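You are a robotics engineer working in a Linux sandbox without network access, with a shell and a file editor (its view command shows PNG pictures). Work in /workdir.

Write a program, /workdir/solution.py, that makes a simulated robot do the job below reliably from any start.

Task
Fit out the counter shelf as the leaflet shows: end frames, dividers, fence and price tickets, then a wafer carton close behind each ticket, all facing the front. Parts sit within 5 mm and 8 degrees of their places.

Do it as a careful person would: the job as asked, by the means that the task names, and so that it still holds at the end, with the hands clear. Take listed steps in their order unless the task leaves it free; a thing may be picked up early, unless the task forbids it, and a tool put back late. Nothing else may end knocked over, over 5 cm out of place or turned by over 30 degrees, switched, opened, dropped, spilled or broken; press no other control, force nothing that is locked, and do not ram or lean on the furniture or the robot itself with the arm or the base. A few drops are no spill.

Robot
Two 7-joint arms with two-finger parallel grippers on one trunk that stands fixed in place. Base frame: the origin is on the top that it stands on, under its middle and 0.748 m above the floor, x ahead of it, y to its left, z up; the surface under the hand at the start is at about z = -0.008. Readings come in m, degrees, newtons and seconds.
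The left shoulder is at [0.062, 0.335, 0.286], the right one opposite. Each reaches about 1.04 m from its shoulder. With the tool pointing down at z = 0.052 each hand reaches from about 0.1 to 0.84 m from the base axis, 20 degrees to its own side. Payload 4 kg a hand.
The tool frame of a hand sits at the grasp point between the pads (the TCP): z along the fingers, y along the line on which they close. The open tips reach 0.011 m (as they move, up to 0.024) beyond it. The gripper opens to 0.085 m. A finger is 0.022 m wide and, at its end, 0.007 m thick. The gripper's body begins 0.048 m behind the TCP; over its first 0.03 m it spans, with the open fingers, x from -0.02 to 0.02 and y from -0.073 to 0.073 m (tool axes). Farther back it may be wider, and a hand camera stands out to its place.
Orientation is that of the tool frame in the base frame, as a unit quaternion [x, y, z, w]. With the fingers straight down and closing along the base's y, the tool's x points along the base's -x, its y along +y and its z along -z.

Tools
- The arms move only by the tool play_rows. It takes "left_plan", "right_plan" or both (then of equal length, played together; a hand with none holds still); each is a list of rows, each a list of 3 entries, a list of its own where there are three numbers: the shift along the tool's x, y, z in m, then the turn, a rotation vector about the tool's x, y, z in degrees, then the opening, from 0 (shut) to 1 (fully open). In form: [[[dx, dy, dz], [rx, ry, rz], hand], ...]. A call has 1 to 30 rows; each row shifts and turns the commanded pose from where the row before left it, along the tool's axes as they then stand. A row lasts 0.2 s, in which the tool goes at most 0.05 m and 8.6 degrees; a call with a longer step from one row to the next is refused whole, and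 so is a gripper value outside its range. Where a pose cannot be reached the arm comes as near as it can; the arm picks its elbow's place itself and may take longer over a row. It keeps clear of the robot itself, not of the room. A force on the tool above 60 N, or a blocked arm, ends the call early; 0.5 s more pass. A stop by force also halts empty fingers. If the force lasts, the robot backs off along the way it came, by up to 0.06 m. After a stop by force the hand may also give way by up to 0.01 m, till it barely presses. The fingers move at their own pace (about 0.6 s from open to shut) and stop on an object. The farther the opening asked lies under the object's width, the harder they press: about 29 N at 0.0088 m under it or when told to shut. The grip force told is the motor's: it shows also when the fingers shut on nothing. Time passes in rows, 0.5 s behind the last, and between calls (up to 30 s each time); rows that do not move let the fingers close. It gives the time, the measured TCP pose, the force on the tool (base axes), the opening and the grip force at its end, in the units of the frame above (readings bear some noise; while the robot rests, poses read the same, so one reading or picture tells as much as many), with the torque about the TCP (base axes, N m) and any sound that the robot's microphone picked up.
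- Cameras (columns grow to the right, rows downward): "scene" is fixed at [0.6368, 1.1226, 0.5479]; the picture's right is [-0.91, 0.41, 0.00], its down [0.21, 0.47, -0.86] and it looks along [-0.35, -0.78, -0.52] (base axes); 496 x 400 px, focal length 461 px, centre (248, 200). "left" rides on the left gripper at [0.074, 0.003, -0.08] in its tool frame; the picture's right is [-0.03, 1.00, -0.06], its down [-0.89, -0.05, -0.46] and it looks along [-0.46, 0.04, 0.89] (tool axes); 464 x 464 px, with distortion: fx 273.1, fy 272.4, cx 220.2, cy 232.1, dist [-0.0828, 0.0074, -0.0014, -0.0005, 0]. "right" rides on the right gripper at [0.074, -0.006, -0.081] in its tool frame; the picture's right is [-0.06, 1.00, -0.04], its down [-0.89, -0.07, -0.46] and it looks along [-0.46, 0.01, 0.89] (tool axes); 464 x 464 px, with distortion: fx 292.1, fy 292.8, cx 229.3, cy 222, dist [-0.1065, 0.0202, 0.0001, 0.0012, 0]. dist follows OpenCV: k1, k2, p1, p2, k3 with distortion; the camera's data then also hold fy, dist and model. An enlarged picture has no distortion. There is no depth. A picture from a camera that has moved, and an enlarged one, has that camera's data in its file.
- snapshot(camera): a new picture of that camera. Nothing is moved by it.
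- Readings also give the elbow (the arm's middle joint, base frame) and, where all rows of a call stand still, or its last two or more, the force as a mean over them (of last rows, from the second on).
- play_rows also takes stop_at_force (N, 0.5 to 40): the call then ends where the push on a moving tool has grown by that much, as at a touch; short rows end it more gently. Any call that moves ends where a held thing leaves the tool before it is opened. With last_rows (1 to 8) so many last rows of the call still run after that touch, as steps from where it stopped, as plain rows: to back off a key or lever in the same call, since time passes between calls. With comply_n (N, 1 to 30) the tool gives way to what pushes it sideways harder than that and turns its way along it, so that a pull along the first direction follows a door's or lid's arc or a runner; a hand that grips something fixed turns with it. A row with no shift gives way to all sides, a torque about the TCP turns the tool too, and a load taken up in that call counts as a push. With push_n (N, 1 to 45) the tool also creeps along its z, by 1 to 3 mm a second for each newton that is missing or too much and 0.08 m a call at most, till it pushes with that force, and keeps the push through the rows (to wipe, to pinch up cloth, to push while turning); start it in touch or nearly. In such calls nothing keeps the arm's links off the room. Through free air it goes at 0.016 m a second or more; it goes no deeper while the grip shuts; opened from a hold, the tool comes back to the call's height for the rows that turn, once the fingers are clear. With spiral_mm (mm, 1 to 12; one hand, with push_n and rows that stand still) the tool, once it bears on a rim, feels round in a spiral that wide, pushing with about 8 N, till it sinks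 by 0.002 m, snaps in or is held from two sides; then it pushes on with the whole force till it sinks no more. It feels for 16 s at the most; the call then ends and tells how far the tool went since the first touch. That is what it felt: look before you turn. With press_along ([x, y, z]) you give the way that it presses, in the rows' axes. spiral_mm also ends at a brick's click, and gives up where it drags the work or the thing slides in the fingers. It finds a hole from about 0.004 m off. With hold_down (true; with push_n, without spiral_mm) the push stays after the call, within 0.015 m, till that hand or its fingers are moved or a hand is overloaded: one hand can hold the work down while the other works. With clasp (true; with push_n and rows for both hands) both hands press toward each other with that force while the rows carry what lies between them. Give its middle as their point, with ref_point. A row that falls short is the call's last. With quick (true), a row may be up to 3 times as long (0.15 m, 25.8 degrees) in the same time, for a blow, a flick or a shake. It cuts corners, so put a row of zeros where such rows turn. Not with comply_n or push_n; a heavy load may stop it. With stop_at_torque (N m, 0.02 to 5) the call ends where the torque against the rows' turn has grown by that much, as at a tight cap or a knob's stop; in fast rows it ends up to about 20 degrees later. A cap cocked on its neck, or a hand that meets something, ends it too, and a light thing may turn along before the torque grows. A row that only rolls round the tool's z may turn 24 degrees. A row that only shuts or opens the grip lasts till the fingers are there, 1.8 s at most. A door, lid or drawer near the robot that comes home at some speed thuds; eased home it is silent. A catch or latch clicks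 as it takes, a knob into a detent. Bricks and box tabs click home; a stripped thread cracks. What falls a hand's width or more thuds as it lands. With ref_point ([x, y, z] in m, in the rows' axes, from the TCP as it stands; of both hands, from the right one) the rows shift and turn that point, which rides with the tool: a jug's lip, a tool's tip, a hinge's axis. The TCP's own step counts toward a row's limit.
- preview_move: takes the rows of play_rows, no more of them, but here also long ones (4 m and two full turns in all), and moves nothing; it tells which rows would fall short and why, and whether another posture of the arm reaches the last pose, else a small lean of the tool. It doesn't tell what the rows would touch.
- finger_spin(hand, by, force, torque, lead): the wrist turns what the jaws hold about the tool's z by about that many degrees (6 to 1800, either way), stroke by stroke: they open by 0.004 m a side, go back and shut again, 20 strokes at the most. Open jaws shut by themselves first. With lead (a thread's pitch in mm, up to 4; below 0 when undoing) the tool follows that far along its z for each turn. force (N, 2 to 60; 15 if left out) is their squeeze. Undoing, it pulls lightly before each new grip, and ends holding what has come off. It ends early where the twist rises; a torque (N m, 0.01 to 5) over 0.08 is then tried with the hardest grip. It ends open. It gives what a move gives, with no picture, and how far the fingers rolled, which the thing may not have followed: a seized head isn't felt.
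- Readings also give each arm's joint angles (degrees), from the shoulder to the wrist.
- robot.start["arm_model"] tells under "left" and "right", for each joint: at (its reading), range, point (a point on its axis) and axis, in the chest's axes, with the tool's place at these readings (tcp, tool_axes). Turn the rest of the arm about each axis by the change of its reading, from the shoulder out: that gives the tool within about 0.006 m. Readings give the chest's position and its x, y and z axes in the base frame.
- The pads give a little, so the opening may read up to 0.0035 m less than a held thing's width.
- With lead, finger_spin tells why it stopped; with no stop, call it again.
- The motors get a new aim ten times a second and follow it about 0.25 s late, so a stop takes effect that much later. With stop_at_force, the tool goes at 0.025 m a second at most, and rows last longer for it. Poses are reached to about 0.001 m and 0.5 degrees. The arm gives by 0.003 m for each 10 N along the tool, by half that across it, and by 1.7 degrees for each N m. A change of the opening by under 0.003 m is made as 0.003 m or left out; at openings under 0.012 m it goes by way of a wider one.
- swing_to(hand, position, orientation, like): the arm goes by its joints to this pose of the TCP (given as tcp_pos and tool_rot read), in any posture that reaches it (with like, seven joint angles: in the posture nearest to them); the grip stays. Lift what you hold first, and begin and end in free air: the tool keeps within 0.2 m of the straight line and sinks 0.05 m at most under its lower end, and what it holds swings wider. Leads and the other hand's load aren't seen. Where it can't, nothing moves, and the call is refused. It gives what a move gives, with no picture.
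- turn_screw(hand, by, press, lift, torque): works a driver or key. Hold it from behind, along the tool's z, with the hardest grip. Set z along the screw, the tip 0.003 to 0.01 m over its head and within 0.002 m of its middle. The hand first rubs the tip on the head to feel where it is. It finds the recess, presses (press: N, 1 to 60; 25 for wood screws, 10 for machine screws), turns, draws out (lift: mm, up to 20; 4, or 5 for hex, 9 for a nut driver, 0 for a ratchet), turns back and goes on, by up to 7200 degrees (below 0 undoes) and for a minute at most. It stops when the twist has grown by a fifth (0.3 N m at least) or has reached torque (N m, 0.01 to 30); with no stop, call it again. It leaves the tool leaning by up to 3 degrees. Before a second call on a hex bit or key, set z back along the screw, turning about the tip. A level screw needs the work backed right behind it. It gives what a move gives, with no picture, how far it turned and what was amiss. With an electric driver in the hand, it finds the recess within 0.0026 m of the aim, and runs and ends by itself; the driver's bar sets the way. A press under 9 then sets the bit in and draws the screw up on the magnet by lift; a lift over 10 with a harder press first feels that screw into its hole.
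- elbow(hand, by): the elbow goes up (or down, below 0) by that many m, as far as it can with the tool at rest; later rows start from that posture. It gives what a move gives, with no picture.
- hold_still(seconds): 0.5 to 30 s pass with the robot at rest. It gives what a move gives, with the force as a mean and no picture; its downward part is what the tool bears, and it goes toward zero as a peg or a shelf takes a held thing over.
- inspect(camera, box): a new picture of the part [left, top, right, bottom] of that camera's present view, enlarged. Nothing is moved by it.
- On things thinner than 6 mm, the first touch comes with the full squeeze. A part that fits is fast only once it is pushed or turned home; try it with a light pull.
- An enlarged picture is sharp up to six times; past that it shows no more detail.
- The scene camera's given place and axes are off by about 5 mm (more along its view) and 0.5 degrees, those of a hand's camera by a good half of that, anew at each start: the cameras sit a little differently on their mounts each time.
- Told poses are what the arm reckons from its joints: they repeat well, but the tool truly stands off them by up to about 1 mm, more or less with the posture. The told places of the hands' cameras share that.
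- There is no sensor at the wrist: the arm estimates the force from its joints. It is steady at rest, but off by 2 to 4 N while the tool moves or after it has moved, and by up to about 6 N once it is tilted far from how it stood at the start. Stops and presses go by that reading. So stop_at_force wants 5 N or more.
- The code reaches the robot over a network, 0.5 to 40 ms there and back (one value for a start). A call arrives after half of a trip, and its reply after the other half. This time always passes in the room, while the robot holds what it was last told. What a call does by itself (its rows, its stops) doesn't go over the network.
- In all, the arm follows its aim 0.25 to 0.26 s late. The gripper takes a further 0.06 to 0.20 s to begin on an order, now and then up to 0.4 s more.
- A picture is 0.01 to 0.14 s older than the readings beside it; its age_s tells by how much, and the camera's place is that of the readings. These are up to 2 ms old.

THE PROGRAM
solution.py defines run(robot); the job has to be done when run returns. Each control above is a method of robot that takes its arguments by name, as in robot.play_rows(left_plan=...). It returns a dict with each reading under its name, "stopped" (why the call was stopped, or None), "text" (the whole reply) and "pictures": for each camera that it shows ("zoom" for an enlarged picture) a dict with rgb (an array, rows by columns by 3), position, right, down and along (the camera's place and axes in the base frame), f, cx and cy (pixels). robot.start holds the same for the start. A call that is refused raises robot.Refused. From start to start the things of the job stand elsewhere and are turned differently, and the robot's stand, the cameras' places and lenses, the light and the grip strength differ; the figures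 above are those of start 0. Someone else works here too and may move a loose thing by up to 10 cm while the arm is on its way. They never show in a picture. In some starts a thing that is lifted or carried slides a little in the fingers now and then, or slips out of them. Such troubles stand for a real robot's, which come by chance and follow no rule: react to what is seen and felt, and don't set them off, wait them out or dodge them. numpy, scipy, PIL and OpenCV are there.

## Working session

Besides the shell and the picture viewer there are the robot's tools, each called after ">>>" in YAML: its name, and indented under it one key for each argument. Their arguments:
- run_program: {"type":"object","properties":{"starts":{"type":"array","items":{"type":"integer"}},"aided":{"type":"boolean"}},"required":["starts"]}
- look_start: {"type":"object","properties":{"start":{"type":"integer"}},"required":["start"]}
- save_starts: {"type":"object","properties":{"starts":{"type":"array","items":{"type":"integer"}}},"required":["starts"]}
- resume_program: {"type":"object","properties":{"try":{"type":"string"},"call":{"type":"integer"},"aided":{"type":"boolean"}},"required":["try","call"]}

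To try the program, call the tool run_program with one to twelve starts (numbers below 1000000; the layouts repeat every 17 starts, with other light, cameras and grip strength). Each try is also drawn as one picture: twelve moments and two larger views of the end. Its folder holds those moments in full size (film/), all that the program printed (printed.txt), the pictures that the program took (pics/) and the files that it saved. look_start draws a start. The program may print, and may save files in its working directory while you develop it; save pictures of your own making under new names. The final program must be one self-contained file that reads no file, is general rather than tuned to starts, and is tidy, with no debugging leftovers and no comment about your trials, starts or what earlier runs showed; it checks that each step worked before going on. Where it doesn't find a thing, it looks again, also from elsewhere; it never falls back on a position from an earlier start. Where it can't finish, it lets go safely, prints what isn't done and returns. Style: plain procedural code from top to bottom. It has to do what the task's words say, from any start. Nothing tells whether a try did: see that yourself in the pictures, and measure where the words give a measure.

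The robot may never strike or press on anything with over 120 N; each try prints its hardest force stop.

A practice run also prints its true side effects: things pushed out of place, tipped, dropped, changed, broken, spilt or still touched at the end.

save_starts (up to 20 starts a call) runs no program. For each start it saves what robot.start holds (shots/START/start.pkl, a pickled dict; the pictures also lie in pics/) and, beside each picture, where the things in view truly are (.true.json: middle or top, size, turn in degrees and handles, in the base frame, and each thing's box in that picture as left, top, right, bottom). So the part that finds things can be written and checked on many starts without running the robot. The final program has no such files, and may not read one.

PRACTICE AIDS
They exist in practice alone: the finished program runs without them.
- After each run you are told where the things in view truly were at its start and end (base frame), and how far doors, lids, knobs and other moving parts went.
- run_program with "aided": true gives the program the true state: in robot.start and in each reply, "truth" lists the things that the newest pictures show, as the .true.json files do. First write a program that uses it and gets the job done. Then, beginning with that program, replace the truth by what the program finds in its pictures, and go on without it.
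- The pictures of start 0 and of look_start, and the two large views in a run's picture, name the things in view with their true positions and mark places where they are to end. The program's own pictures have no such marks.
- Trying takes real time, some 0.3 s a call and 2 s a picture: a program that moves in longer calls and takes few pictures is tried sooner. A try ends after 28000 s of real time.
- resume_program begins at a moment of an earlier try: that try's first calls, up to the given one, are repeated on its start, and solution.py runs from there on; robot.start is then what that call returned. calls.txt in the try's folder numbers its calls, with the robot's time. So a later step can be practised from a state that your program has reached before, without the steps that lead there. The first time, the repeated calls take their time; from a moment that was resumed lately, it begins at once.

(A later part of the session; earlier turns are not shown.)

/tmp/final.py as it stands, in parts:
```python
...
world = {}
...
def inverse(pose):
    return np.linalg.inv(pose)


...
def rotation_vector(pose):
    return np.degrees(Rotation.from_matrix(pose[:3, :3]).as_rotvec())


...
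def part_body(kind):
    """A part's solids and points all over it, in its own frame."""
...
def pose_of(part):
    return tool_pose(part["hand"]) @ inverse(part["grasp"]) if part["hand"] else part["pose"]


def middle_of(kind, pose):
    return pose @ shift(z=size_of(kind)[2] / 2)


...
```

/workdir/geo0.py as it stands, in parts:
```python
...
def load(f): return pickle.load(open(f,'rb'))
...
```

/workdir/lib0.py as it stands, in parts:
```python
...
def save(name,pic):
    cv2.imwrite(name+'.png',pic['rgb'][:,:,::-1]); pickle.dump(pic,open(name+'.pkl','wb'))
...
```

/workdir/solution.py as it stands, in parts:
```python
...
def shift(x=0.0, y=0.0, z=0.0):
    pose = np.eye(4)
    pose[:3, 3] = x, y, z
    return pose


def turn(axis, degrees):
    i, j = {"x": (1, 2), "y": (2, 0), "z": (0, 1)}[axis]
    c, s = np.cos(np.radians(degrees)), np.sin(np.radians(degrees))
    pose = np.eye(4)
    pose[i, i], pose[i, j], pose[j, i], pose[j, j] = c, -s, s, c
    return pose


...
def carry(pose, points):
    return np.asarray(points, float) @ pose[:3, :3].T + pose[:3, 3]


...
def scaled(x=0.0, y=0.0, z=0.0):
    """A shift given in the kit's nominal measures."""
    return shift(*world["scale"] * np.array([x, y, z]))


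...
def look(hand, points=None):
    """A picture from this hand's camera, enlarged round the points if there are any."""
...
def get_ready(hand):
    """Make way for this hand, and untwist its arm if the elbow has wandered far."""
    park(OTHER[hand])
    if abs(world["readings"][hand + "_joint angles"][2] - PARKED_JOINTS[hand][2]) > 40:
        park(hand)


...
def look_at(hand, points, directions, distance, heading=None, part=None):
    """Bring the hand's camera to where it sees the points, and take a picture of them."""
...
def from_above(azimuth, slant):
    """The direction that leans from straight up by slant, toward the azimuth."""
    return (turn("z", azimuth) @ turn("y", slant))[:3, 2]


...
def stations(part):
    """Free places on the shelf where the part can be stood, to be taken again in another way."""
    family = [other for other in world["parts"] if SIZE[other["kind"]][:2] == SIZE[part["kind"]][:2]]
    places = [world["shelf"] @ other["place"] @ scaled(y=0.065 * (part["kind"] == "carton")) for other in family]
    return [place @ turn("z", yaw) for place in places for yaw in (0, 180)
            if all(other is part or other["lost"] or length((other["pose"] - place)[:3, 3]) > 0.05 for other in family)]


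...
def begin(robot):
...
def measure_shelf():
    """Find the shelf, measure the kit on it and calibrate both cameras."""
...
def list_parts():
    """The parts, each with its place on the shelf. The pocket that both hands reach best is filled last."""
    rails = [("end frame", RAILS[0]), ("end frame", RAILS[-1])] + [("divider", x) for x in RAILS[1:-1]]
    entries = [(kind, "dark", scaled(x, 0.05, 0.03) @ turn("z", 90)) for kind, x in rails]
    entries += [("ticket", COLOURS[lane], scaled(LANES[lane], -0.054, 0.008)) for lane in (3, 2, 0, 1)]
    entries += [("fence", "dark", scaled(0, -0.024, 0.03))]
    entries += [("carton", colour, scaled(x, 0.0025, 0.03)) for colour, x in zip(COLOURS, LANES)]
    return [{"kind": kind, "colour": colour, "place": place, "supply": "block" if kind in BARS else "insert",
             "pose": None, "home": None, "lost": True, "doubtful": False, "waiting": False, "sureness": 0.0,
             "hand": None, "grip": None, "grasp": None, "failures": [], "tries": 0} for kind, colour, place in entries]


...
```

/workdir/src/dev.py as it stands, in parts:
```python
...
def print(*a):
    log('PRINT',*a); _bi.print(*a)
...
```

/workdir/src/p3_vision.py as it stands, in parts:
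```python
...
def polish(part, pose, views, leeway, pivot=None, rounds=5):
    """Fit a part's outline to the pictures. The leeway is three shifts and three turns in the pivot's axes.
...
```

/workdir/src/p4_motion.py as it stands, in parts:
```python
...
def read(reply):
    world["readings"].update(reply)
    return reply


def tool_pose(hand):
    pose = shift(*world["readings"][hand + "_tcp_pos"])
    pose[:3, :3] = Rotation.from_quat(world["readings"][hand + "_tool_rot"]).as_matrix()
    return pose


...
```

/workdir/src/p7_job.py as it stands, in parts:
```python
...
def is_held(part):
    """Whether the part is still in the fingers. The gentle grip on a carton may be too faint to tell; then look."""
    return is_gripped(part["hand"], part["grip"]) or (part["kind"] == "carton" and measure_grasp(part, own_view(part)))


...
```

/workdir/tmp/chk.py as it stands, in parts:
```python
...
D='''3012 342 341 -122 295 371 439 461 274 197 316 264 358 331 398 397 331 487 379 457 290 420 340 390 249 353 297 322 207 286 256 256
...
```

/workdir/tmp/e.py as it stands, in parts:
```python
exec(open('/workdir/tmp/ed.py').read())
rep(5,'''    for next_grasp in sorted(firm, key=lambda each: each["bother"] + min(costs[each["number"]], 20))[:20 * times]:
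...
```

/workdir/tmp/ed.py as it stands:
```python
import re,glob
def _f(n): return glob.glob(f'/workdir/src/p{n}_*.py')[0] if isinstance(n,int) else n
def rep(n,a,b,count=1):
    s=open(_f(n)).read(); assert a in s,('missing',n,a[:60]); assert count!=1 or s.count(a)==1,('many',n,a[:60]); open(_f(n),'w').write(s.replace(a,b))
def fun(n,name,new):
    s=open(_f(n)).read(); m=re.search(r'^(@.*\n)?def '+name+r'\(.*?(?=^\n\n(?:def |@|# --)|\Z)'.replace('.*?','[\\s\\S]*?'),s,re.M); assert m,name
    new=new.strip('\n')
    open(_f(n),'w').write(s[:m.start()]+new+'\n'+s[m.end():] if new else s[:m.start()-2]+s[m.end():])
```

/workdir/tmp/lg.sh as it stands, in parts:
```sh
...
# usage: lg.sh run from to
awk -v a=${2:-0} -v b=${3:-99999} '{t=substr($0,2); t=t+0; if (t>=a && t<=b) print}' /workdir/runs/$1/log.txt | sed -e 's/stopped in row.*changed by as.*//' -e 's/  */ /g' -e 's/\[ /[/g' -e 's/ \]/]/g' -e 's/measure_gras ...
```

View /workdir/tmp/a.png

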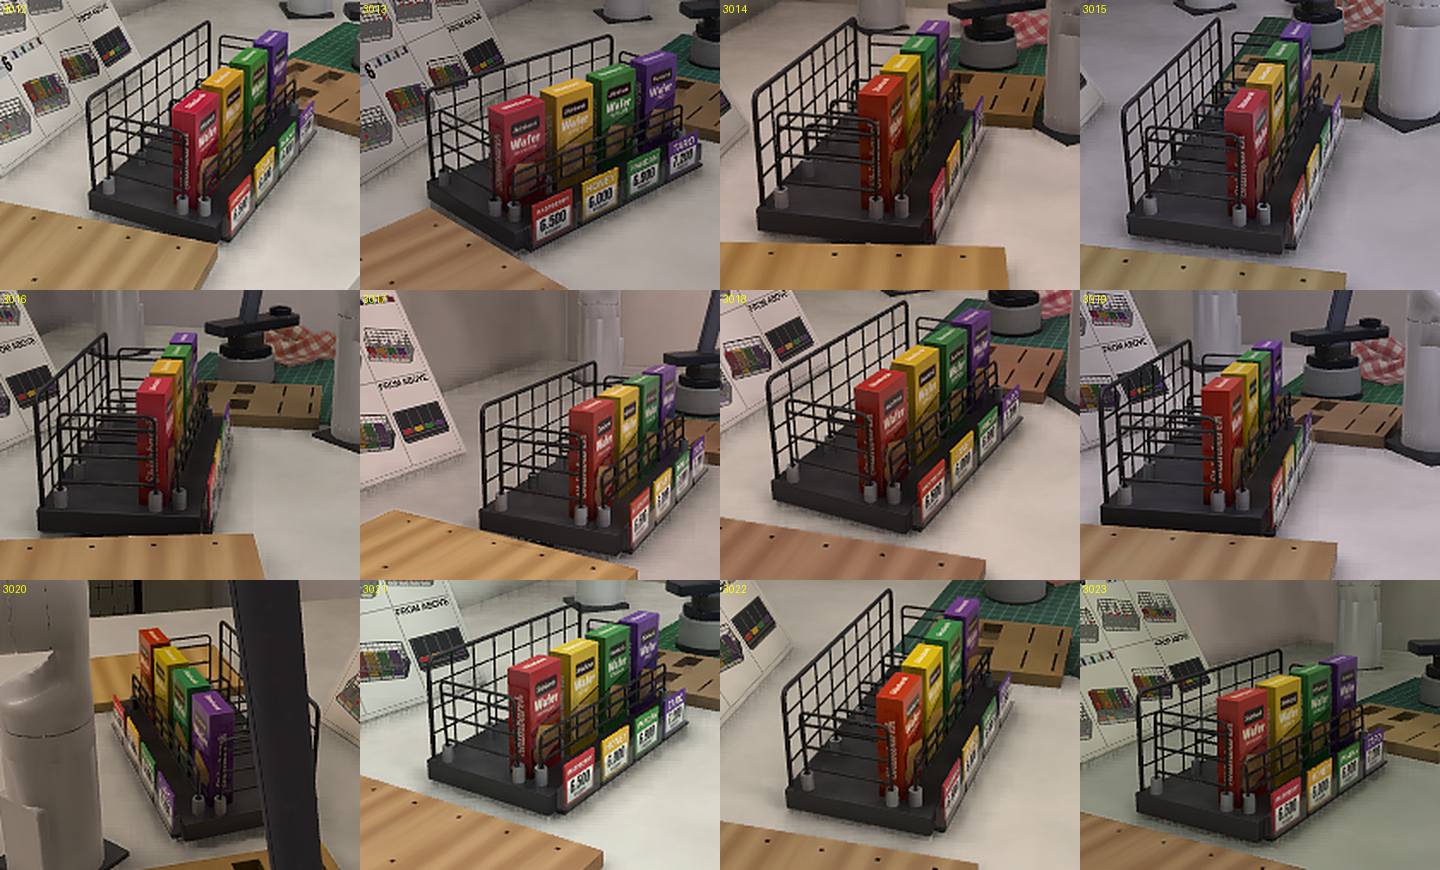

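```bash
cd /workdir; cat > tmp/chk2.py <<'EOF'
import numpy as np,pickle,glob
first=True; rows=[]
for r in sorted(glob.glob('runs/02[5-9]*')):
    try: T=pickle.load(open(r+'/endtruth.pk','rb'))
    except Exception: continue
    if not T: continue
    sh=[t for t in T if t['name']=='counter shelf']
    if not sh: continue
    sh=sh[0]; E=[t for t in T if 'end frame' in t['name']]
    if first: print(sh,E[0]); first=False
    e=pickle.load(open(r+'/end.pk','rb')); S=e['shelf']; sc=e['scale']
    out=[]
    for t in sorted(E,key=lambda t:-t['centre'][1]):
        p=(np.linalg.inv(S)@np.r_[t['centre'],1])[:3]; d=1000*(p-sc*np.array([0.156*np.sign(p[0]),0.05,0.051]))
        out.append('%5.1f %4.1f %4.1f t%.0f'%(*d,t['tilt']))
    C=[t for t in T if 'carton' in t['name']]; c=[]
    for t in C:
        p=(np.linalg.inv(S)@np.r_[t['centre'],1])[:3]; L=sc*np.array([-0.117,-0.039,0.039,0.117]); c.append(1000*np.hypot(np.abs(p[0]-L).min(),p[1]-0.0025*sc))
    print(r[5:8]+r[14:].rjust(5),'%.3f'%sc,' | '.join(out),' cartons %.1f'%max(c))
EOF
python3 tmp/chk2.py | cut -c1-420 | head -34
```

```text
{'name': 'counter shelf', 'centre': [0.401, 0.351, 0.07], 'size': [0.312, 0.171, 0.143], 'yaw': -140.0, 'tilt': 0, 'foot_top_z': [-0.001, 0.142]} {'name': 'tall end frame', 'centre': [0.304, 0.247, 0.074], 'size': [0.097, 0.004, 0.095], 'yaw': 130.0, 'tilt': 4, 'foot_top_z': [0.026, 0.121]}
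027  200 0.928  -0.2  0.7 29.1 t0 |  -2.9 -0.5 29.1 t4  cartons 2.5
027  201 0.941   1.3 -0.4 28.8 t1 |  -2.9 -0.5 28.8 t4  cartons 1.6
027  202 1.014  -0.4  0.5 30.7 t2 |   1.8  0.6 30.7 t3  cartons 3.1
027  203 1.019   1.8 -0.3 31.0 t4 |   0.6 -0.7 31.0 t1  cartons 1.6
027  204 0.966   1.8  0.6 29.5 t3 |  -0.4 -0.1 29.5 t0  cartons 1.9
027  205 1.066  -3.0  1.1 32.2 t4 |  -2.7  0.7 32.2 t3  cartons 1.5
027  206 0.946   2.6  0.4 29.2 t4 |  -2.6 -0.0 29.2 t4  cartons 1.7
027  207 1.004  -2.9 -0.1 32.1 t4 |   1.9  0.4 32.1 t1  cartons 3.1
027  208 0.988  -2.7  0.5 29.3 t4 |  -1.0 -0.3 29.3 t2  cartons 0.8
028  202 1.015  -3.0  0.9 31.0 t3 |   1.7  0.6 31.0 t3  cartons 2.9
028  208 0.988  -2.5  0.3 29.9 t4 |   0.4  0.1 29.9 t0  cartons 2.5
028  209 1.065  -3.4 -0.2 34.2 t4 |  -2.7 -0.0 34.2 t4  cartons 2.6
028  210 1.033   0.5  0.2 32.3 t0 |  -2.9  0.3 32.3 t4  cartons 2.1
028  211 0.992   0.4  0.2 30.5 t0 |   2.3 -0.7 30.5 t3  cartons 2.3
028  212 0.986  -0.2  0.4 30.6 t1 |   3.0  0.6 30.6 t4  cartons 3.0
028  213 0.981   0.4 -0.2 30.6 t0 |   0.2 -0.7 30.6 t0  cartons 247.5
028  214 0.985  -4.2 -1.1 31.7 t4 |  -4.2 -0.9 31.7 t3  cartons 3.2
028  215 0.935  -1.8  0.5 28.4 t2 |   2.5  1.1 28.4 t3  cartons 2.6
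028  216 0.945  -2.6 -0.0 29.9 t4 |   3.3 -0.7 29.9 t4  cartons 246.0
029 1001 1.013  -3.0  0.3 30.3 t4 |  -2.6 -0.0 30.3 t4  cartons 246.1
029 1002 1.020  -3.2 -0.0 32.1 t4 |   1.9  0.5 32.1 t3  cartons 256.2
029 1003 0.963   3.3 -0.8 29.6 t4 |   3.4 -0.6 29.6 t4  cartons 222.9
029 1004 1.067   3.3  0.1 32.5 t5 |   2.5 -0.2 32.5 t4  cartons 233.1
029 2001 0.946  -2.3 -0.1 30.2 t4 |  -2.3  0.4 30.2 t4  cartons 2.3
029 2002 0.927  -0.6  1.2 27.9 t0 |  -1.1  1.4 27.9 t1  cartons 13.1
029 2003 0.942  -2.4 -0.3 29.9 t4 |   0.6 -0.1 29.9 t0  cartons 1.9
029 2004 1.015  -3.1 -32.1 30.7 t4 |  -4.9 -1.6 30.7 t4  cartons 244.9
029 2005 1.019   1.2  1.0 30.7 t1 |  -3.6  0.4 30.7 t4  cartons 165.9
029 2006 0.964   0.1 -0.7 29.2 t1 |  -1.6 -0.7 29.2 t4  cartons 93.7
029  213 0.981  -2.4 -0.5 30.8 t3 |   2.9 -0.3 30.8 t3  cartons 2.0
029  216 0.946  -2.6 -0.4 29.9 t4 |   1.0 -0.2 29.9 t0  cartons 2.2
```

```bash
cd /workdir; cat > tmp/chk3.py <<'EOF'
import numpy as np,pickle,glob
np.set_printoptions(precision=1,suppress=True,linewidth=150)
src=open('tmp/chk.py').read(); D=src.split("'''")[1]
rows=[]
for l in D.split('\n'):
    v=list(map(float,l.split())); rows.append((str(int(v[0])),complex(v[1],v[2]),v[3],np.array(v[4::2])+1j*np.array(v[5::2])))
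names=['wire fence']+['tall end frame']*2+['low wire divider']*3+['red price','raspberry','yellow price','honey','green price','pandan','purple price','taro']
scales={}
for r in sorted(glob.glob('runs/02[5-9]*')+glob.glob('runs/03[01]*')):
    try: e=pickle.load(open(r+'/end.pk','rb'))
    except Exception: continue
    scales.setdefault(int(r[14:])%17,[]).append(e['scale'])
    T=pickle.load(open(r+'/endtruth.pk','rb'))
    if not T or int(r[14:])>1000: continue
    T=list(T); P=[]
    try:
        for n in names: t=next(t for t in T if t['name'].startswith(n)); T.remove(t); P.append(1000*complex(*t['centre'][:2]))
        sh=next(t for t in T if t['name']=='counter shelf')
    except StopIteration: continue
    rows.append((r[14:],1000*complex(*sh['centre'][:2]),sh['yaw'],np.array(P)))
E=[];F=[]
lanes=np.array([-117,-39,39,117.])
for n,s,yaw,P in rows:
    sc=np.median(scales[int(n)%17])
    a=np.r_[lanes-54j,-24j,32j]*sc; b=np.r_[P[6::2],P[0],s]
    R=np.sum((b-b.mean())*np.conj(a-a.mean())); R/=abs(R); L=(P-s)/R+32j*sc
    e=L[7::2]-(lanes+2.5j)*sc
    fr=np.abs(np.abs(L[1:3].real)+1j*L[1:3].imag-(156+50j)*sc)
    if abs(e).max()<10: E.append(e); F.append(fr.max())
    if len(n)==4: print(n,e,'frames',fr)
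E=np.array(E); print(len(E),'mean',E.mean(0),'sd x',E.real.std(0),'sd y',E.imag.std(0),'max',np.abs(E).max(0),max(F))
EOF
python3 tmp/chk3.py
```

```text
Traceback (most recent call last):
  File "/workdir/tmp/chk3.py", line 13, in <module>
    T=pickle.load(open(r+'/endtruth.pk','rb'))
                  ~~~~^^^^^^^^^^^^^^^^^^^^^^^
FileNotFoundError: [Errno 2] No such file or directory: 'runs/025_start106/endtruth.pk'
```

```bash
cd /workdir; sed -i "s|    T=pickle.load(open(r+'/endtruth.pk','rb'))|    T=glob.glob(r+'/endtruth.pk') and pickle.load(open(r+'/endtruth.pk','rb'))|" tmp/chk3.py; python3 tmp/chk3.py
```

```text
3012 [-0.6+0.2j -1.5+2.2j  0.6+1.3j -0. +1.1j] frames [3.9 1.5]
3013 [ 0.6+1.j  -0.5+0.7j -1.1+1.3j -0.8-0.8j] frames [1.6 0.7]
3014 [-0.5+0.6j -1.3+1.4j -0.1+1.3j -1. +2.1j] frames [2.3 1.7]
3015 [ 0.6-2.j  -0.1-1.3j -0.9-0.6j  0.5-0.6j] frames [2.5 1.8]
3016 [-0.8+1.7j  1.1+2.1j  0.8+0.5j -0.8+1.7j] frames [3.2 3.5]
3017 [-0.8+1.6j  0.3+1.5j -0.1+1.4j -0.6+2.6j] frames [2.7 0.6]
3018 [-1.6+1.8j  0.9+2.3j -1.8-0.8j  0.5+1.1j] frames [1.3 0.5]
3019 [-1.5-0.1j -0.1-0.1j -0.2-0.j   1.2-0.j ] frames [3.9 1.1]
3020 [-0.7-1.j  -0.4+0.j  -0.7+1.9j -1.3+2.5j] frames [0.7 3.7]
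3021 [-0.2+0.5j -0.8-0.4j  0.4+1.j   0.7-0.5j] frames [2.8 2. ]
3022 [ 0.1+1.j  -0.7+2.2j  0.1+2.1j -0.7+3.3j] frames [3.1 3.6]
3023 [ 0.3+0.9j -0.2+1.1j  0.6+1.4j  0. +0.2j] frames [1.7 1.3]
29 mean [-0.3+0.9j -0.2+0.9j -0.3+1.1j -0. +1.j ] sd x [0.7 0.8 0.7 0.8] sd y [1.  0.9 1.1 1.3] max [2.9 2.6 3.3 3.3] 4.195644379934058
```

View /workdir/start0/pics/000_scene.png

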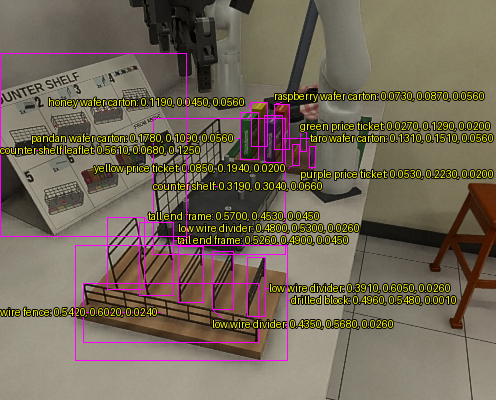

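```bash
cd /workdir; python3 -c "
from PIL import Image
import glob
z=sorted(glob.glob('runs/003_start0/pics/*zoom*.png'))
W=Image.new('RGB',(6*200,2*200))
for i,f in enumerate(z[:12]): W.paste(Image.open(f).resize((200,200)),(i%6*200,i//6*200))
W.save('tmp/a.png'); print([ (f[-12:-9],Image.open(f).size) for f in z[:12]])"
```

```text
[('004', (464, 464)), ('005', (464, 464)), ('006', (464, 464)), ('007', (464, 464)), ('008', (464, 464)), ('012', (464, 464)), ('013', (464, 464)), ('014', (464, 464)), ('018', (464, 464)), ('019', (496, 400)), ('020', (496, 400))]
```

View /workdir/tmp/a.png

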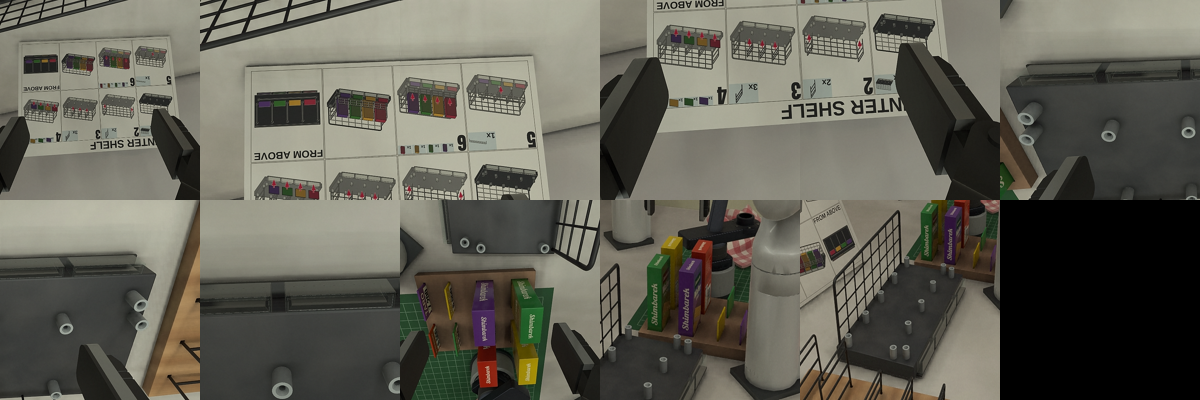

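```bash
cd /workdir; grep -l "ABOVE\|leaflet" src/x*.py tmp/*.py | head; python3 - <<'EOF'
import json
d=json.load(open('/workdir/runs/003_start0/pics/005_zoom.json')); print(d)
t=json.load(open('/workdir/shots/0/pics/000_scene.true.json')); t=t['things'] if isinstance(t,dict) else t
print([x for x in t if 'leaflet' in x['name']])
EOF
grep -n "def hand_pose" -A8 src/p1_base.py; grep -n "def shelf_solids" -A16 src/p2_shapes.py
```

```text
tmp/an7.py
tmp/e10.py
tmp/m2.py
{'position': [0.3374, 0.3859, 0.3917], 'right': [0.8382, 0.5412, 0.0672], 'down': [0.2854, -0.5402, 0.7917], 'along': [0.4648, -0.6445, -0.6073], 'f': 756.8, 'cx': 464.5, 'cy': 354.7, 'age_s': 0.024}
[{'name': 'counter shelf leaflet', 'centre': [0.561, 0.068, 0.125], 'size': [0.42, 0.193, 0.265], 'yaw': -147.0, 'tilt': 0, 'foot_top_z': [-0.008, 0.257], 'box': [0, 53, 186, 236]}]
134:def hand_pose(x, y, z, heading, tilt=0.0, lean=0.0):
135-    """Fingers down, the camera's side toward heading; tilt leans the wrist to that side."""
136-    return shift(x, y, z) @ turn("z", heading) @ turn("x", 180 + lean) @ turn("y", -tilt)
137-
138-
139-def hand_numbers(pose):
140-    """The arguments of hand_pose that give this pose."""
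141-    heading = np.arctan2(pose[0, 1], -pose[1, 1])
142-    tilt = np.arctan2(-pose[2, 0], -pose[2, 2])
145:def shelf_solids():
146-    prisms = [brick((-0.168, 0.168), (-0.048, 0.124), (0, 0.028)),
147-              brick((-0.154, 0.154), (-0.06, -0.048), (0, 0.03)),
148-              brick((-0.166, 0.166), (0.116, 0.124), (0, 0.154))]
149-    prisms += [rod(socket * (1, 1, 0), socket - (0, 0, 0.002), RIM_OUTER) for socket in SOCKETS]
150-    return solids_of([world["scale"] * prism for prism in prisms]) @ inverse(world["shelf"])
151-
152-
153-def supply_prisms():
154-    """The drilled block and the delivery insert, as they lie round the slots of their parts."""
155-    for supply in ("block", "insert"):
156-        feet = [carry(part["home"], corners(size_of(part["kind"]))[:4])[:, :2] for part in world["parts"]
157-                if part["supply"] == supply and part["home"] is not None]
158-        if feet:
159-            middle, sides, angle = cv2.minAreaRect(np.float32(np.vstack(feet)))
160-            rim = cv2.boxPoints((middle, np.add(sides, 0.028), angle))
161-            yield np.array([[(x, y, world["counter"] + z) for x, y in rim] for z in (0, world["scale"] * SUPPLY_TOP - 0.002)])
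```

```bash
cd /workdir; cat > src/x14.py <<'EOF'
def run(robot):
    begin(robot); measure_shelf()
    L=shift(0.561,0.068,0)@turn('z',-147)
    for hand in ('right','left'):
        get_ready(hand)
        for x in (0.15,0.05):
            P=carry(L,[(x+a,-0.055+0.57*b,0.05+0.82*b) for a in(-0.05,0.05) for b in(-0.04,0.04)])
            try:
                v=look_at(hand,P,from_above(123,48),0.25); 
                cv2.imwrite('panel_%s_%d.png'%(hand,x*100),v['rgb'][...,::-1])
                for k,a in enumerate((-0.025,0.025)):
                    Q=carry(L,[(x+a+c,-0.055+0.57*b,0.05+0.82*b) for c in(-0.015,0.015) for b in(-0.015,0.015)])
                    cv2.imwrite('panel_%s_%d_%d.png'%(hand,x*100,k),look(hand,Q)['rgb'][...,::-1])
            except Trouble as e: print(e)
EOF
cat src/p[0-9]_*.py src/x14.py > solution.py
```

```text
(no output)
```

>>> run_program:
  starts: [0]
  aided: true

```text
start 0: the program ran to its end; ended at 85 s after 80 calls; force stops 0; side effects: none; picture: runs/033_start0/film.png
truly, at the start (base frame, m): counter shelf middle [0.319, 0.304, 0.066], turned -134.0 degrees; wire fence middle [0.542, 0.602, 0.024], turned -40.0 degrees; tall end frame middle [0.57, 0.453, 0.045], turned -130.0 degrees; tall end frame middle [0.526, 0.49, 0.045], turned -130.0 degrees; low wire divider middle [0.48, 0.53, 0.026], turned -130.0 degrees; low wire divider middle [0.435, 0.568, 0.026], turned -130.0 degrees; low wire divider middle [0.391, 0.605, 0.026], turned -130.0 degrees; raspberry wafer carton middle [0.073, 0.087, 0.056], turned 48.0 degrees; yellow price ticket middle [0.085, 0.194, 0.02], turned 48.0 degrees; honey wafer carton middle [0.119, 0.045, 0.056], turned 48.0 degrees; green price ticket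 middle [0.027, 0.129, 0.02], turned 48.0 degrees; pandan wafer carton middle [0.178, 0.109, 0.056], turned -132.0 degrees; purple price ticket middle [0.053, 0.223, 0.02], turned 48.0 degrees; taro wafer carton middle [0.131, 0.151, 0.056], turned -133.0 degrees; counter shelf leaflet middle [0.561, 0.068, 0.125], turned -147.0 degrees; drilled block middle [0.496, 0.548, 0.001], turned -130.0 degrees
truly, at the end (base frame, m): counter shelf middle [0.319, 0.304, 0.066], turned -134.0 degrees; wire fence middle [0.542, 0.602, 0.024], turned -40.0 degrees; tall end frame middle [0.57, 0.453, 0.045], turned -130.0 degrees; tall end frame middle [0.526, 0.49, 0.045], turned -130.0 degrees; low wire divider middle [0.48, 0.53, 0.026], turned -130.0 degrees; low wire divider middle [0.435, 0.568, 0.026], turned -130.0 degrees; low wire divider middle [0.391, 0.605, 0.026], turned -130.0 degrees; red price ticket middle [-0.005, 0.159, 0.02], turned 48.0 degrees; raspberry wafer carton middle [0.073, 0.087, 0.056], turned 48.0 degrees; yellow price ticket middle [0.085, 0.194, 0.02], turned 48.0 degrees; honey wafer carton middle [0.119, 0.045, 0.056], turned 48.0 degrees; green price ticket middle [0.027, 0.129, 0.02], turned 48.0 degrees; pandan wafer carton middle [0.178, 0.109, 0.056], turned -132.0 degrees; purple price ticket middle [0.053, 0.223, 0.02], turned 48.0 degrees; taro wafer carton middle [0.131, 0.151, 0.056], turned -133.0 degrees; counter shelf leaflet middle [0.561, 0.068, 0.125], turned -147.0 degrees
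```

```bash
cd /workdir; cp /tmp/final_v1.py solution.py; ls runs/033_start0/*.png; python3 -c "
from PIL import Image
import glob
z=sorted(glob.glob('runs/033_start0/panel*15*.png'))
W=Image.new('RGB',(3*464,2*464))
for i,f in enumerate(z[:6]): W.paste(Image.open(f).point(lambda v:int(255*(v/255)**0.6)),(i%3*464,i//3*464))
W.save('tmp/a.png')"
```

```text
runs/033_start0/film.png
runs/033_start0/panel_left_15.png
runs/033_start0/panel_left_15_0.png
runs/033_start0/panel_left_15_1.png
runs/033_start0/panel_left_5.png
runs/033_start0/panel_left_5_0.png
runs/033_start0/panel_left_5_1.png
runs/033_start0/panel_right_15.png
runs/033_start0/panel_right_15_0.png
runs/033_start0/panel_right_15_1.png
runs/033_start0/panel_right_5.png
runs/033_start0/panel_right_5_0.png
runs/033_start0/panel_right_5_1.png
```

View /workdir/tmp/a.png

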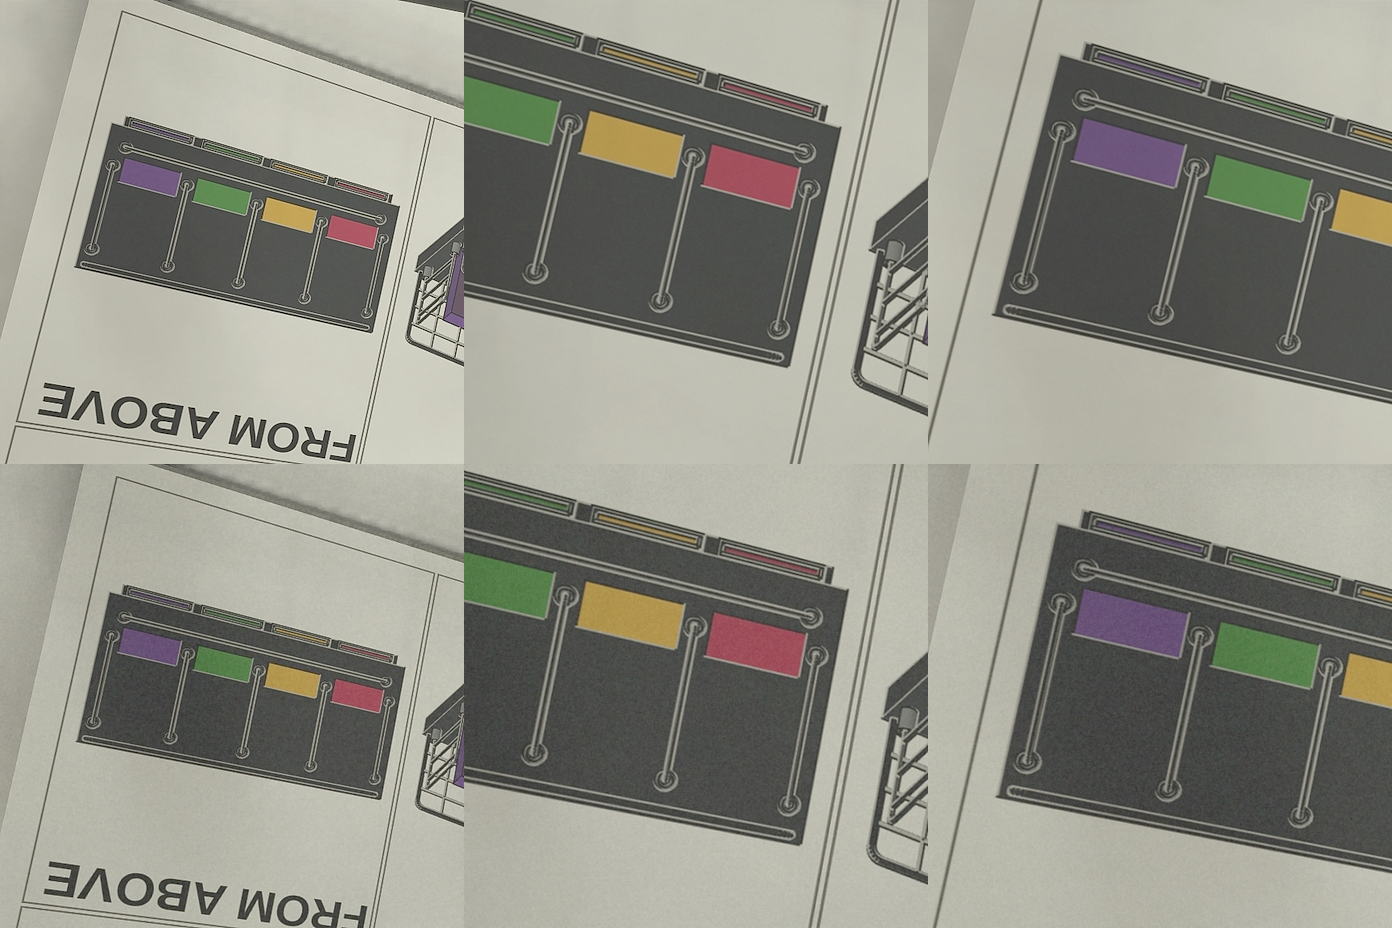

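```bash
cd /workdir; cat > tmp/pl.py <<'EOF'
import cv2,numpy as np
sets=[('left_15_0',[(570,122),(693,156),(809,188),(535,272),(661,301),(778,328),(806,152)],(464,0),[(0,0),(-78,0),(-156,0),(0,100),(-78,100),(-156,100),(-148,-24)],-170),
('left_15_1',[(1061,131),(1196,167),(1321,202),(1023,281),(1161,314),(1289,343),(1085,99)],(928,0),[(156,0),(78,0),(0,0),(156,100),(78,100),(0,100),(148,-24)],-15)]
out=[]
for n,px,off,mm,x0 in sets:
    im=cv2.imread('runs/033_start0/panel_%s.png'%n); im=(255*(im/255)**0.6).astype(np.uint8)
    k=7; H,_=cv2.findHomography(np.float32(px)-off,(np.float32(mm)-(x0,-35))*k)
    r=cv2.warpPerspective(im,H,(185*k,150*k),flags=cv2.INTER_CUBIC)
    sat=r.max(2).astype(float)-r.min(2)
    for lane in (-117,-39,39,117):
        c=(lane-x0)*k
        if 30*k<c<160*k:
            p=sat[:70*k,c-20*k:c+20*k].mean(1); ys=np.where(p>p.max()/2)[0]; q=sat[28*k:45*k,c-36*k:c+36*k].mean(0); xs=np.where(q>q.max()/2)[0]
            print(lane,'colour y',ys[0]/k-35,ys[-1]/k-35,'x',xs[0]/k-36,xs[-1]/k-36)
    r=r[:62*k].copy()
    for x,y in mm: cv2.circle(r,((x-x0)*k,(y+35)*k),int(6.8*k),(0,255,255),1)
    for lane in (-117,-39,39,117): cv2.rectangle(r,((lane-30-x0)*k,int((2.5-15+35)*k)),((lane+30-x0)*k,int((2.5+15+35)*k)),(255,255,0),1)
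    out.append(r)
cv2.imwrite('tmp/a.png',np.vstack(out))
EOF
python3 tmp/pl.py
```

```text
-117 colour y -11.571428571428573 16.714285714285715 x -29.0 29.57142857142857
-39 colour y -11.285714285714285 17.0 x -29.285714285714285 29.285714285714292
39 colour y -12.571428571428573 16.285714285714285 x -29.57142857142857 29.57142857142857
117 colour y -12.142857142857142 16.142857142857146 x -29.142857142857142 29.0
```

View /workdir/tmp/a.png

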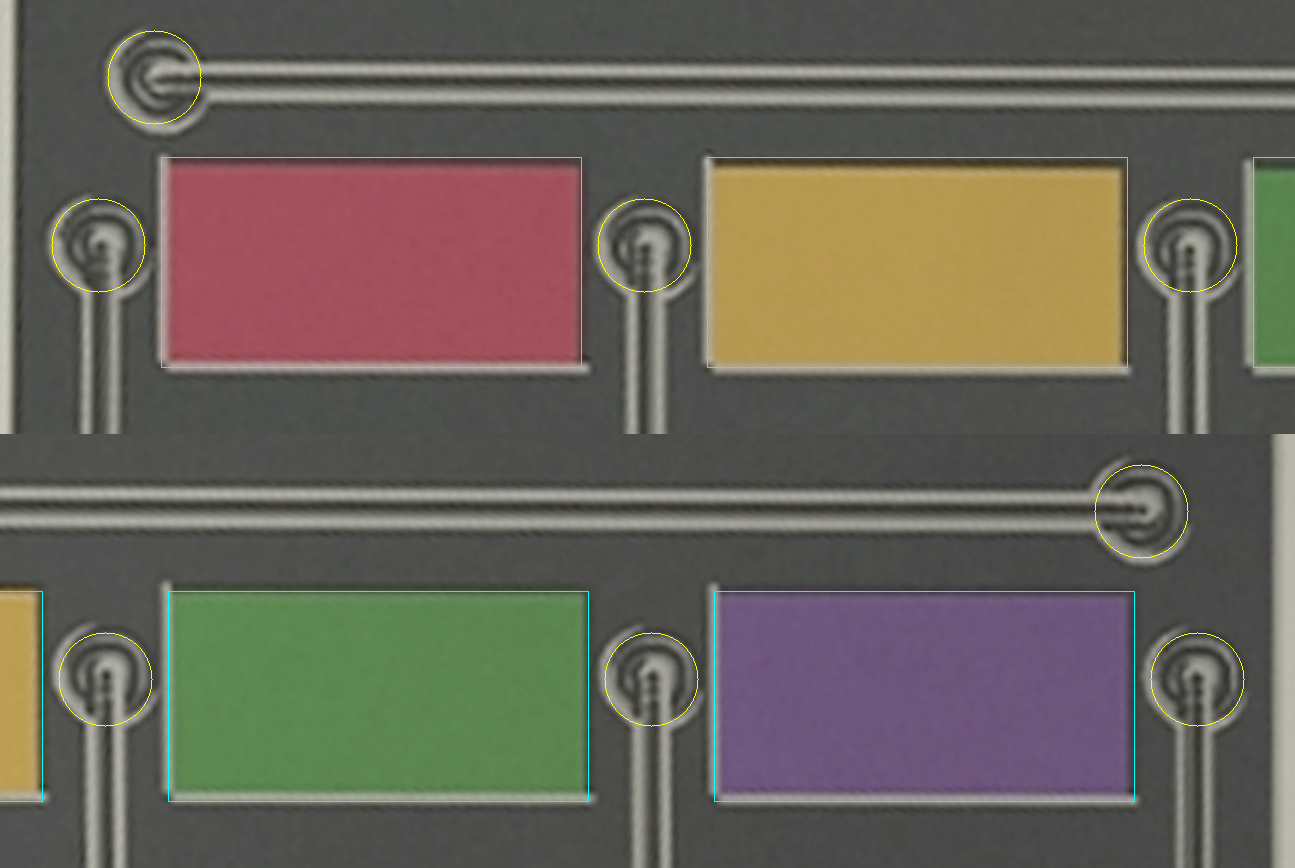

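```bash
cd /workdir; cat > tmp/chk4.py <<'EOF'
import numpy as np,pickle,glob
np.set_printoptions(precision=1,suppress=True,linewidth=150)
A=[]
for r in sorted(glob.glob('runs/02[5-9]*')):
    try: T=pickle.load(open(r+'/endtruth.pk','rb')); e=pickle.load(open(r+'/end.pk','rb'))
    except Exception: continue
    if not T or int(r[14:])>1000: continue
    S=e['shelf']; sc=e['scale']; loc=lambda t:1000*(np.linalg.inv(S)@np.r_[t['centre'],1])[1]
    g=lambda n:[t for t in T if n in t['name']]
    sh=[t for t in T if t['name']=='counter shelf']
    c=[loc(g(n)[0])-2.5*sc for n in('rasp','honey','pandan','taro')]
    own=[1000*(np.linalg.inv(S)@p['pose']@[0,0,0.06,1])[1]-2.5*sc for p in e['parts'] if p['kind']=='carton']
    row=[loc(sh[0])-32*sc,np.mean([loc(t)-50*sc for t in g('frame')+g('divider')]),np.mean([loc(t)+54*sc for t in g('ticket')]),*c,*own]
    if max(map(abs,row))<8: A.append(row)
A=np.array(A); print(len(A),'shelf, rails, tickets, cartons true x4, cartons seen x4'); print(A.mean(0)); print(A.std(0)); print(np.corrcoef(A[:,0],(A[:,3:7].mean(1)-A[:,0]))[0,1])
EOF
python3 tmp/chk4.py; grep -h "fs:set_down" runs/031*/log.txt | wc -l; for r in runs/031_start300[0-3]; do grep "took\|fs:set_down" $r/log.txt | tail -8 | sed -e 's/^\[[^]]*\] *//' -e 's/depth.*//' -e 's/fit fs:set_down//' -e 's/  */ /g'| paste - - ; done
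```

```text
19 shelf, rails, tickets, cartons true x4, cartons seen x4
[0.1 0.  0.1 1.2 0.9 1.1 0.9 1.1 0.8 1.3 0.8]
[0.6 0.5 0.6 0.8 0.7 0.9 1.3 0.9 0.8 0.9 1.2]
-0.6292098287172094
197
took left [-138. -0. -0.] 	 m 1.00 s 0.77 [-0.7 1.1 -0.2] [-0. -0. -0.1] 
took left [41. -0. 0.] 	 m 0.95 s 0.95 [-0.3 1.5 0.4] [ 0. -0. 0.1] 
took left [42. -0. 0.] 	 m 0.94 s 0.97 [-0.5 1.8 0.5] [ 0. 0. -0.] 
took left [-139. 0. -0.] 	 m 0.96 s 0.96 [0.2 2.2 0.2] [-0. -0. -0.1] 
took left [-135. -0. -0.] 	 m 0.98 s 0.92 [-0.5 1.9 0.7] [0. 0. 0.5] 
took left [-135. -0. -0.] 	 m 0.98 s 0.92 [0.1 1. 0.3] [ 0. -0. 0.2] 
took left [-143. 0. 0.] 	 m 0.96 s 0.73 [0.2 1. 0.2] [-0. -0. 0.5] 
took left [-142. 10. 0.] 	 m 0.94 s 0.97 [-0.1 0.8 0.2] [0. 0. 0.] 
took left [-142. 0. -0.] 	 m 0.92 s 0.95 [0.3 1.3 0.5] [ 0. 0. -0.3] 
took left [-143. -0. 0.] 	 m 0.96 s 0.97 [-0.2 1.8 0.5] [-0. 0. 0.1] 
took left [48. 0. -0.] 	 m 0.92 s 0.73 [-0.5 0.8 0.4] [-0. -0. 0.1] 
took left [48. 0. 0.] 	 m 0.98 s 0.92 [-0.6 1.2 0.9] [-0. 0. -0.9] 
took left [-129. 0. 0.] 	 m 0.99 s 0.78 [0.3 1. 0.7] [-0. -0. -0.1] 
took left [-129. -0. 1.] 	 m 0.98 s 0.95 [-0.4 0.5 0.4] [ 0. -0. 0.1] 
took left [-124. 0. 0.] 	 m 0.94 s 0.95 [-0.2 0.4 0.2] [ 0. -0. 0.1] 
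took left [57. 10. -0.] 	 m 0.99 s 0.95 [0.1 0.6 0.7] [-0. -0. 0.] 
```

```bash
cd /workdir; tail -62 runs/031_start3000/log.txt | head -40 | sed -e 's/^\[ *\([0-9]*\)[^]]*\] */\1 /' -e 's/stopped in row.*//' -e 's/measure_grasp/mg/' -e 's/  */ /g' | sed -n 13,36p | cut -c1-100; t=$(grep "set_down green carton" runs/031_start3000/log.txt | tail -1 | sed -e 's/^\[ *\([0-9]*\).*/\1/'); awk -v a=$t '{t=substr($0,2)+0; if (t>=a && t<=a+40) print}' runs/031_start3000/moves.txt | grep "\] l " | sed -e 's/\[\[.*\], \[/[/' -e 's/ q \[.*model [^w]*w/ w/' | cut -c1-150
```

```text
838 take yellow carton 
862 fit take m 1.00 s 1.00 [-0.7 -0.6 0. ] [-0. -0. 0.1] 
873 closed in 6.9 s, under 1.2, read 0.6, F 2.6
875 took left [41. -0. 0.] depth 0.028 w 0.0290/0.0296 2.9
875 set_down yellow carton left [-38. 2. 30.]
898 fit mg m 1.00 s 0.38 [ 0.6 -0.7 0.2] [-0.4 0.4 -0.3] 
898 drift [0, 2] None
903 fit mg m 0.99 s 0.44 [0. 0.1 0.8] [ 0.1 -0.6 0. ] 
905 fit mg m 0.99 s 0.43 [ 0.1 0.1 -0.3] [ 0.1 -0. 0.1] 
905 drift [1, 2] None
910 fit fs:set_down m 0.95 s 0.95 [-0.3 1.5 0.4] [ 0. -0. 0.1] 
910 take green carton 
943 fit take m 1.00 s 1.00 [0.7 0.2 0. ] [-0. 0. 0.1] 
954 closed in 6.8 s, under 1.0, read 0.6, F 2.0
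956 took left [42. -0. 0.] depth 0.028 w 0.0290/0.0296 2.6
956 set_down green carton left [38. 2. 30.]
979 fit mg m 0.93 s 0.52 [ 0.3 -1.1 0.5] [-1. 0.2 -0.3] 
979 drift [4, 0] (array([-0.4, -0.4]), -0.04)
985 fit mg m 0.92 s 0.53 [-0.2 -0.1 0.1] [-0.1 0.2 0. ] 
987 fit mg m 0.92 s 0.53 [ 0. -0. -0.2] [-0. 0.1 -0. ] 
987 drift [4, 0] (array([-0.5, -0.4]), 0.17)
991 fit fs:set_down m 0.94 s 0.97 [-0.5 1.8 0.5] [ 0. 0. -0.] 
991 take purple carton 
1023 fit take m 1.00 s 1.00 [ 1.1 0.6 -0.3] [0. 0. 0.4] 
[956.8 v174] l [[0.476, 0.405, 0.169, 41.582, -0.336, 0.24]] miss [ 0.3 -0.4 -0.7] w 0.029 2.6 F [-1.0, 1.4, -0.3] None []
[975.4 v174] l [0.318, 0.349, 0.233, -137.978, -0.0, -0.0]] miss [-0.2 -0.4 -0.3] w 0.029 2.7 F [-0.8, 2.0, -0.1] None []
[981.0 v178] l [[0.318, 0.349, 0.233, -137.671, -0.164, 0.991]] miss [-0.   0.8 -0.6] w 0.029 1.9 F [-0.4, 2.0, -0.9] None []
[985.6 v178] l [[0.318, 0.349, 0.156, -137.671, -0.164, 0.991]] miss [ 0.2 -0.3  1. ] w 0.029 2.6 F [0.5, -0.4, -0.6] None []
[987.0 v180] l [[0.318, 0.349, 0.141, -137.673, -0.32, 1.053]] miss [ 0.  -0.6 -0.4] w 0.029 2.2 F [-0.8, 0.4, 0.2] None []
[988.6 v184] l [0.318, 0.349, 0.141, -137.544, -0.332, 0.855]] miss [-0.1 -0.1 -0.1] w 0.0399 0.0 F [-1.3, -0.2, 0.8] None []
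[991.5 v184] l [[0.318, 0.349, 0.189, -138.054, -0.328, 0.856]] miss [-0.2  0.4  0.4] w 0.0399 0.1 F [0.2, 0.5, -0.8] None []
```

```bash
cd /workdir; cat off.py | head -20; cat > tmp/chk5.py <<'EOF'
import re,glob,pickle
exec(''.join(open(f).read() for f in sorted(glob.glob('/workdir/src/p[0-9]_*.py'))))
np.set_printoptions(precision=2,suppress=True,linewidth=150)
R=[]
for r in sorted(glob.glob('/workdir/runs/031*')):
    L=open(r+'/log.txt').read().split('\n')
    for i,l in enumerate(L):
        if re.search(r'set_down \w+ carton',l) and re.search(r' [23]\. ',l):
            n=int(re.search(r'v(\d+)',next(x for x in L[i:] if 'measure_grasp' in x)).group(1))
            (a,_),(b,w)=[pickle.load(open(r+'/v%03d.pk'%k,'rb')) for k in (n-1,n)]
            world.clear(); world.update(w); part_body.cache_clear()
            part=next(p for p in world['parts'] if p['hand']); P=pose_of(part); pads=tool_pose(part['hand'])@shift(z=0.012); row=[]
            for lw in ((0.006,0.0004,0.01,0.4,4,0.3),(0.006,0,0.01,0,4,0.3)):
                Q,m,s=polish(part,P,[a,b],lw,pads); d=inverse(middle_of('carton',P))@middle_of('carton',Q); row+=[m,*(1000*d[:3,3]),*rotation_vector(d)[:2]]
            f=next(x for x in L[i:] if 'fs:set_down' in x); row+=list(map(float,f.split('[')[2].split(']')[0].split()))
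            R.append(row)
R=np.array(R); print(len(R)); print(R.mean(0)); print(R.std(0)); print(R[:,[0,6]].min(0),'y without compensation',(R[:,13]+R[:,2]).mean(),(R[:,13]+R[:,2]).std(),'x',(R[:,12]+R[:,1]-R[:,7]).mean(),(R[:,12]+R[:,1]-R[:,7]).std())
EOF
python3 tmp/chk5.py
```

```text
import os; os.environ["OPENBLAS_NUM_THREADS"]="1"
import glob,pickle,sys,time
for f in sorted(glob.glob('/workdir/src/p[0-9]_*.py')): exec(compile(open(f).read(),f,'exec'))
np.set_printoptions(precision=4,suppress=True,linewidth=170)
def ldv(run,n,setw=True):
    v,w=pickle.load(open(glob.glob(f'/workdir/runs/{run}/v{n:03d}.pk')[0],'rb'))
    v.setdefault('hand',v.get('camera')); v.setdefault('other arm',np.zeros((0,10,4))); v['n']=n
    if setw:
        world.clear(); world.update({'cast':{h:np.ones(3) for h in HANDS},'parts':[],'supplies':[]}); world.update(w); world.setdefault('site',world.get('shelf'))
    return v
def draw(v,polys,k=2,im=None,col=(0,255,255),hid=False):
    if im is None:
        im=v['rgb'][:,:,::-1].copy()
        if hid: im[picture_map(v,'hidden')>0,0]=150
        im=cv2.resize(im,None,fx=k,fy=k,interpolation=cv2.INTER_CUBIC); cv2.putText(im,str(v.get('n')),(4,14),0,0.5,(0,255,255),1)
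    for P in polys:
        uv=(project(v,np.atleast_2d(P))+0.5)*k-0.5
        if len(uv)==1: cv2.circle(im,tuple(np.round(uv[0]*16).astype(int)),8,col,-1,cv2.LINE_AA,4)
        else: cv2.polylines(im,[np.round(np.clip(uv,-1e4,1e4)*16).astype(np.int32)],False,col,1,cv2.LINE_AA,4)
    return im
48
[ 0.96 -0.28 -0.41  0.51 -0.3  -0.04  0.95 -0.24 -0.    0.85 -0.   -0.13 -0.1   0.67  0.33]
[0.04 0.82 0.44 0.74 0.33 0.28 0.05 0.93 0.02 0.89 0.02 0.37 0.53 0.83 0.41]
[0.83 0.77] y without compensation 0.256578402382179 0.6890629582831657 x -0.14064765504079582 0.5654911290426643
```

```bash
cd /workdir; cat > tmp/e1.py <<'EOF'
exec(open('/workdir/tmp/ed.py').read())
rep(6,"scaled(x, 0.0025, 0.03)","scaled(x, 0.0015, 0.03)")
rep(5,'scaled(y=0.065 * (part["kind"] == "carton"))','scaled(y=0.066 * (part["kind"] == "carton"))')
EOF
python3 tmp/e1.py; cat src/x13.py; cat src/p[0-9]_*.py src/dev.py src/x13.py > solution.py
```

```text
import os as _os
_S=int(_os.getcwd().split('start')[-1]); _R=np.random.default_rng(_S)
def print(*a): log('PRINT',*a)
if 2000<=_S<3000:
    _DROPS.update({i:[_R.uniform(0.1,1.0)] for i in (2+_R.integers(3),5+_R.integers(2),7+_R.integers(2),9,10+_R.integers(2),12+_R.integers(2))}); _LIMIT=2500
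    def fit_out():
        attempt(measure_shelf,times=4)
        for supply in ("insert","block"): attempt(survey,supply,times=2)
        for kind in STEPS: carry_out(kind)
```

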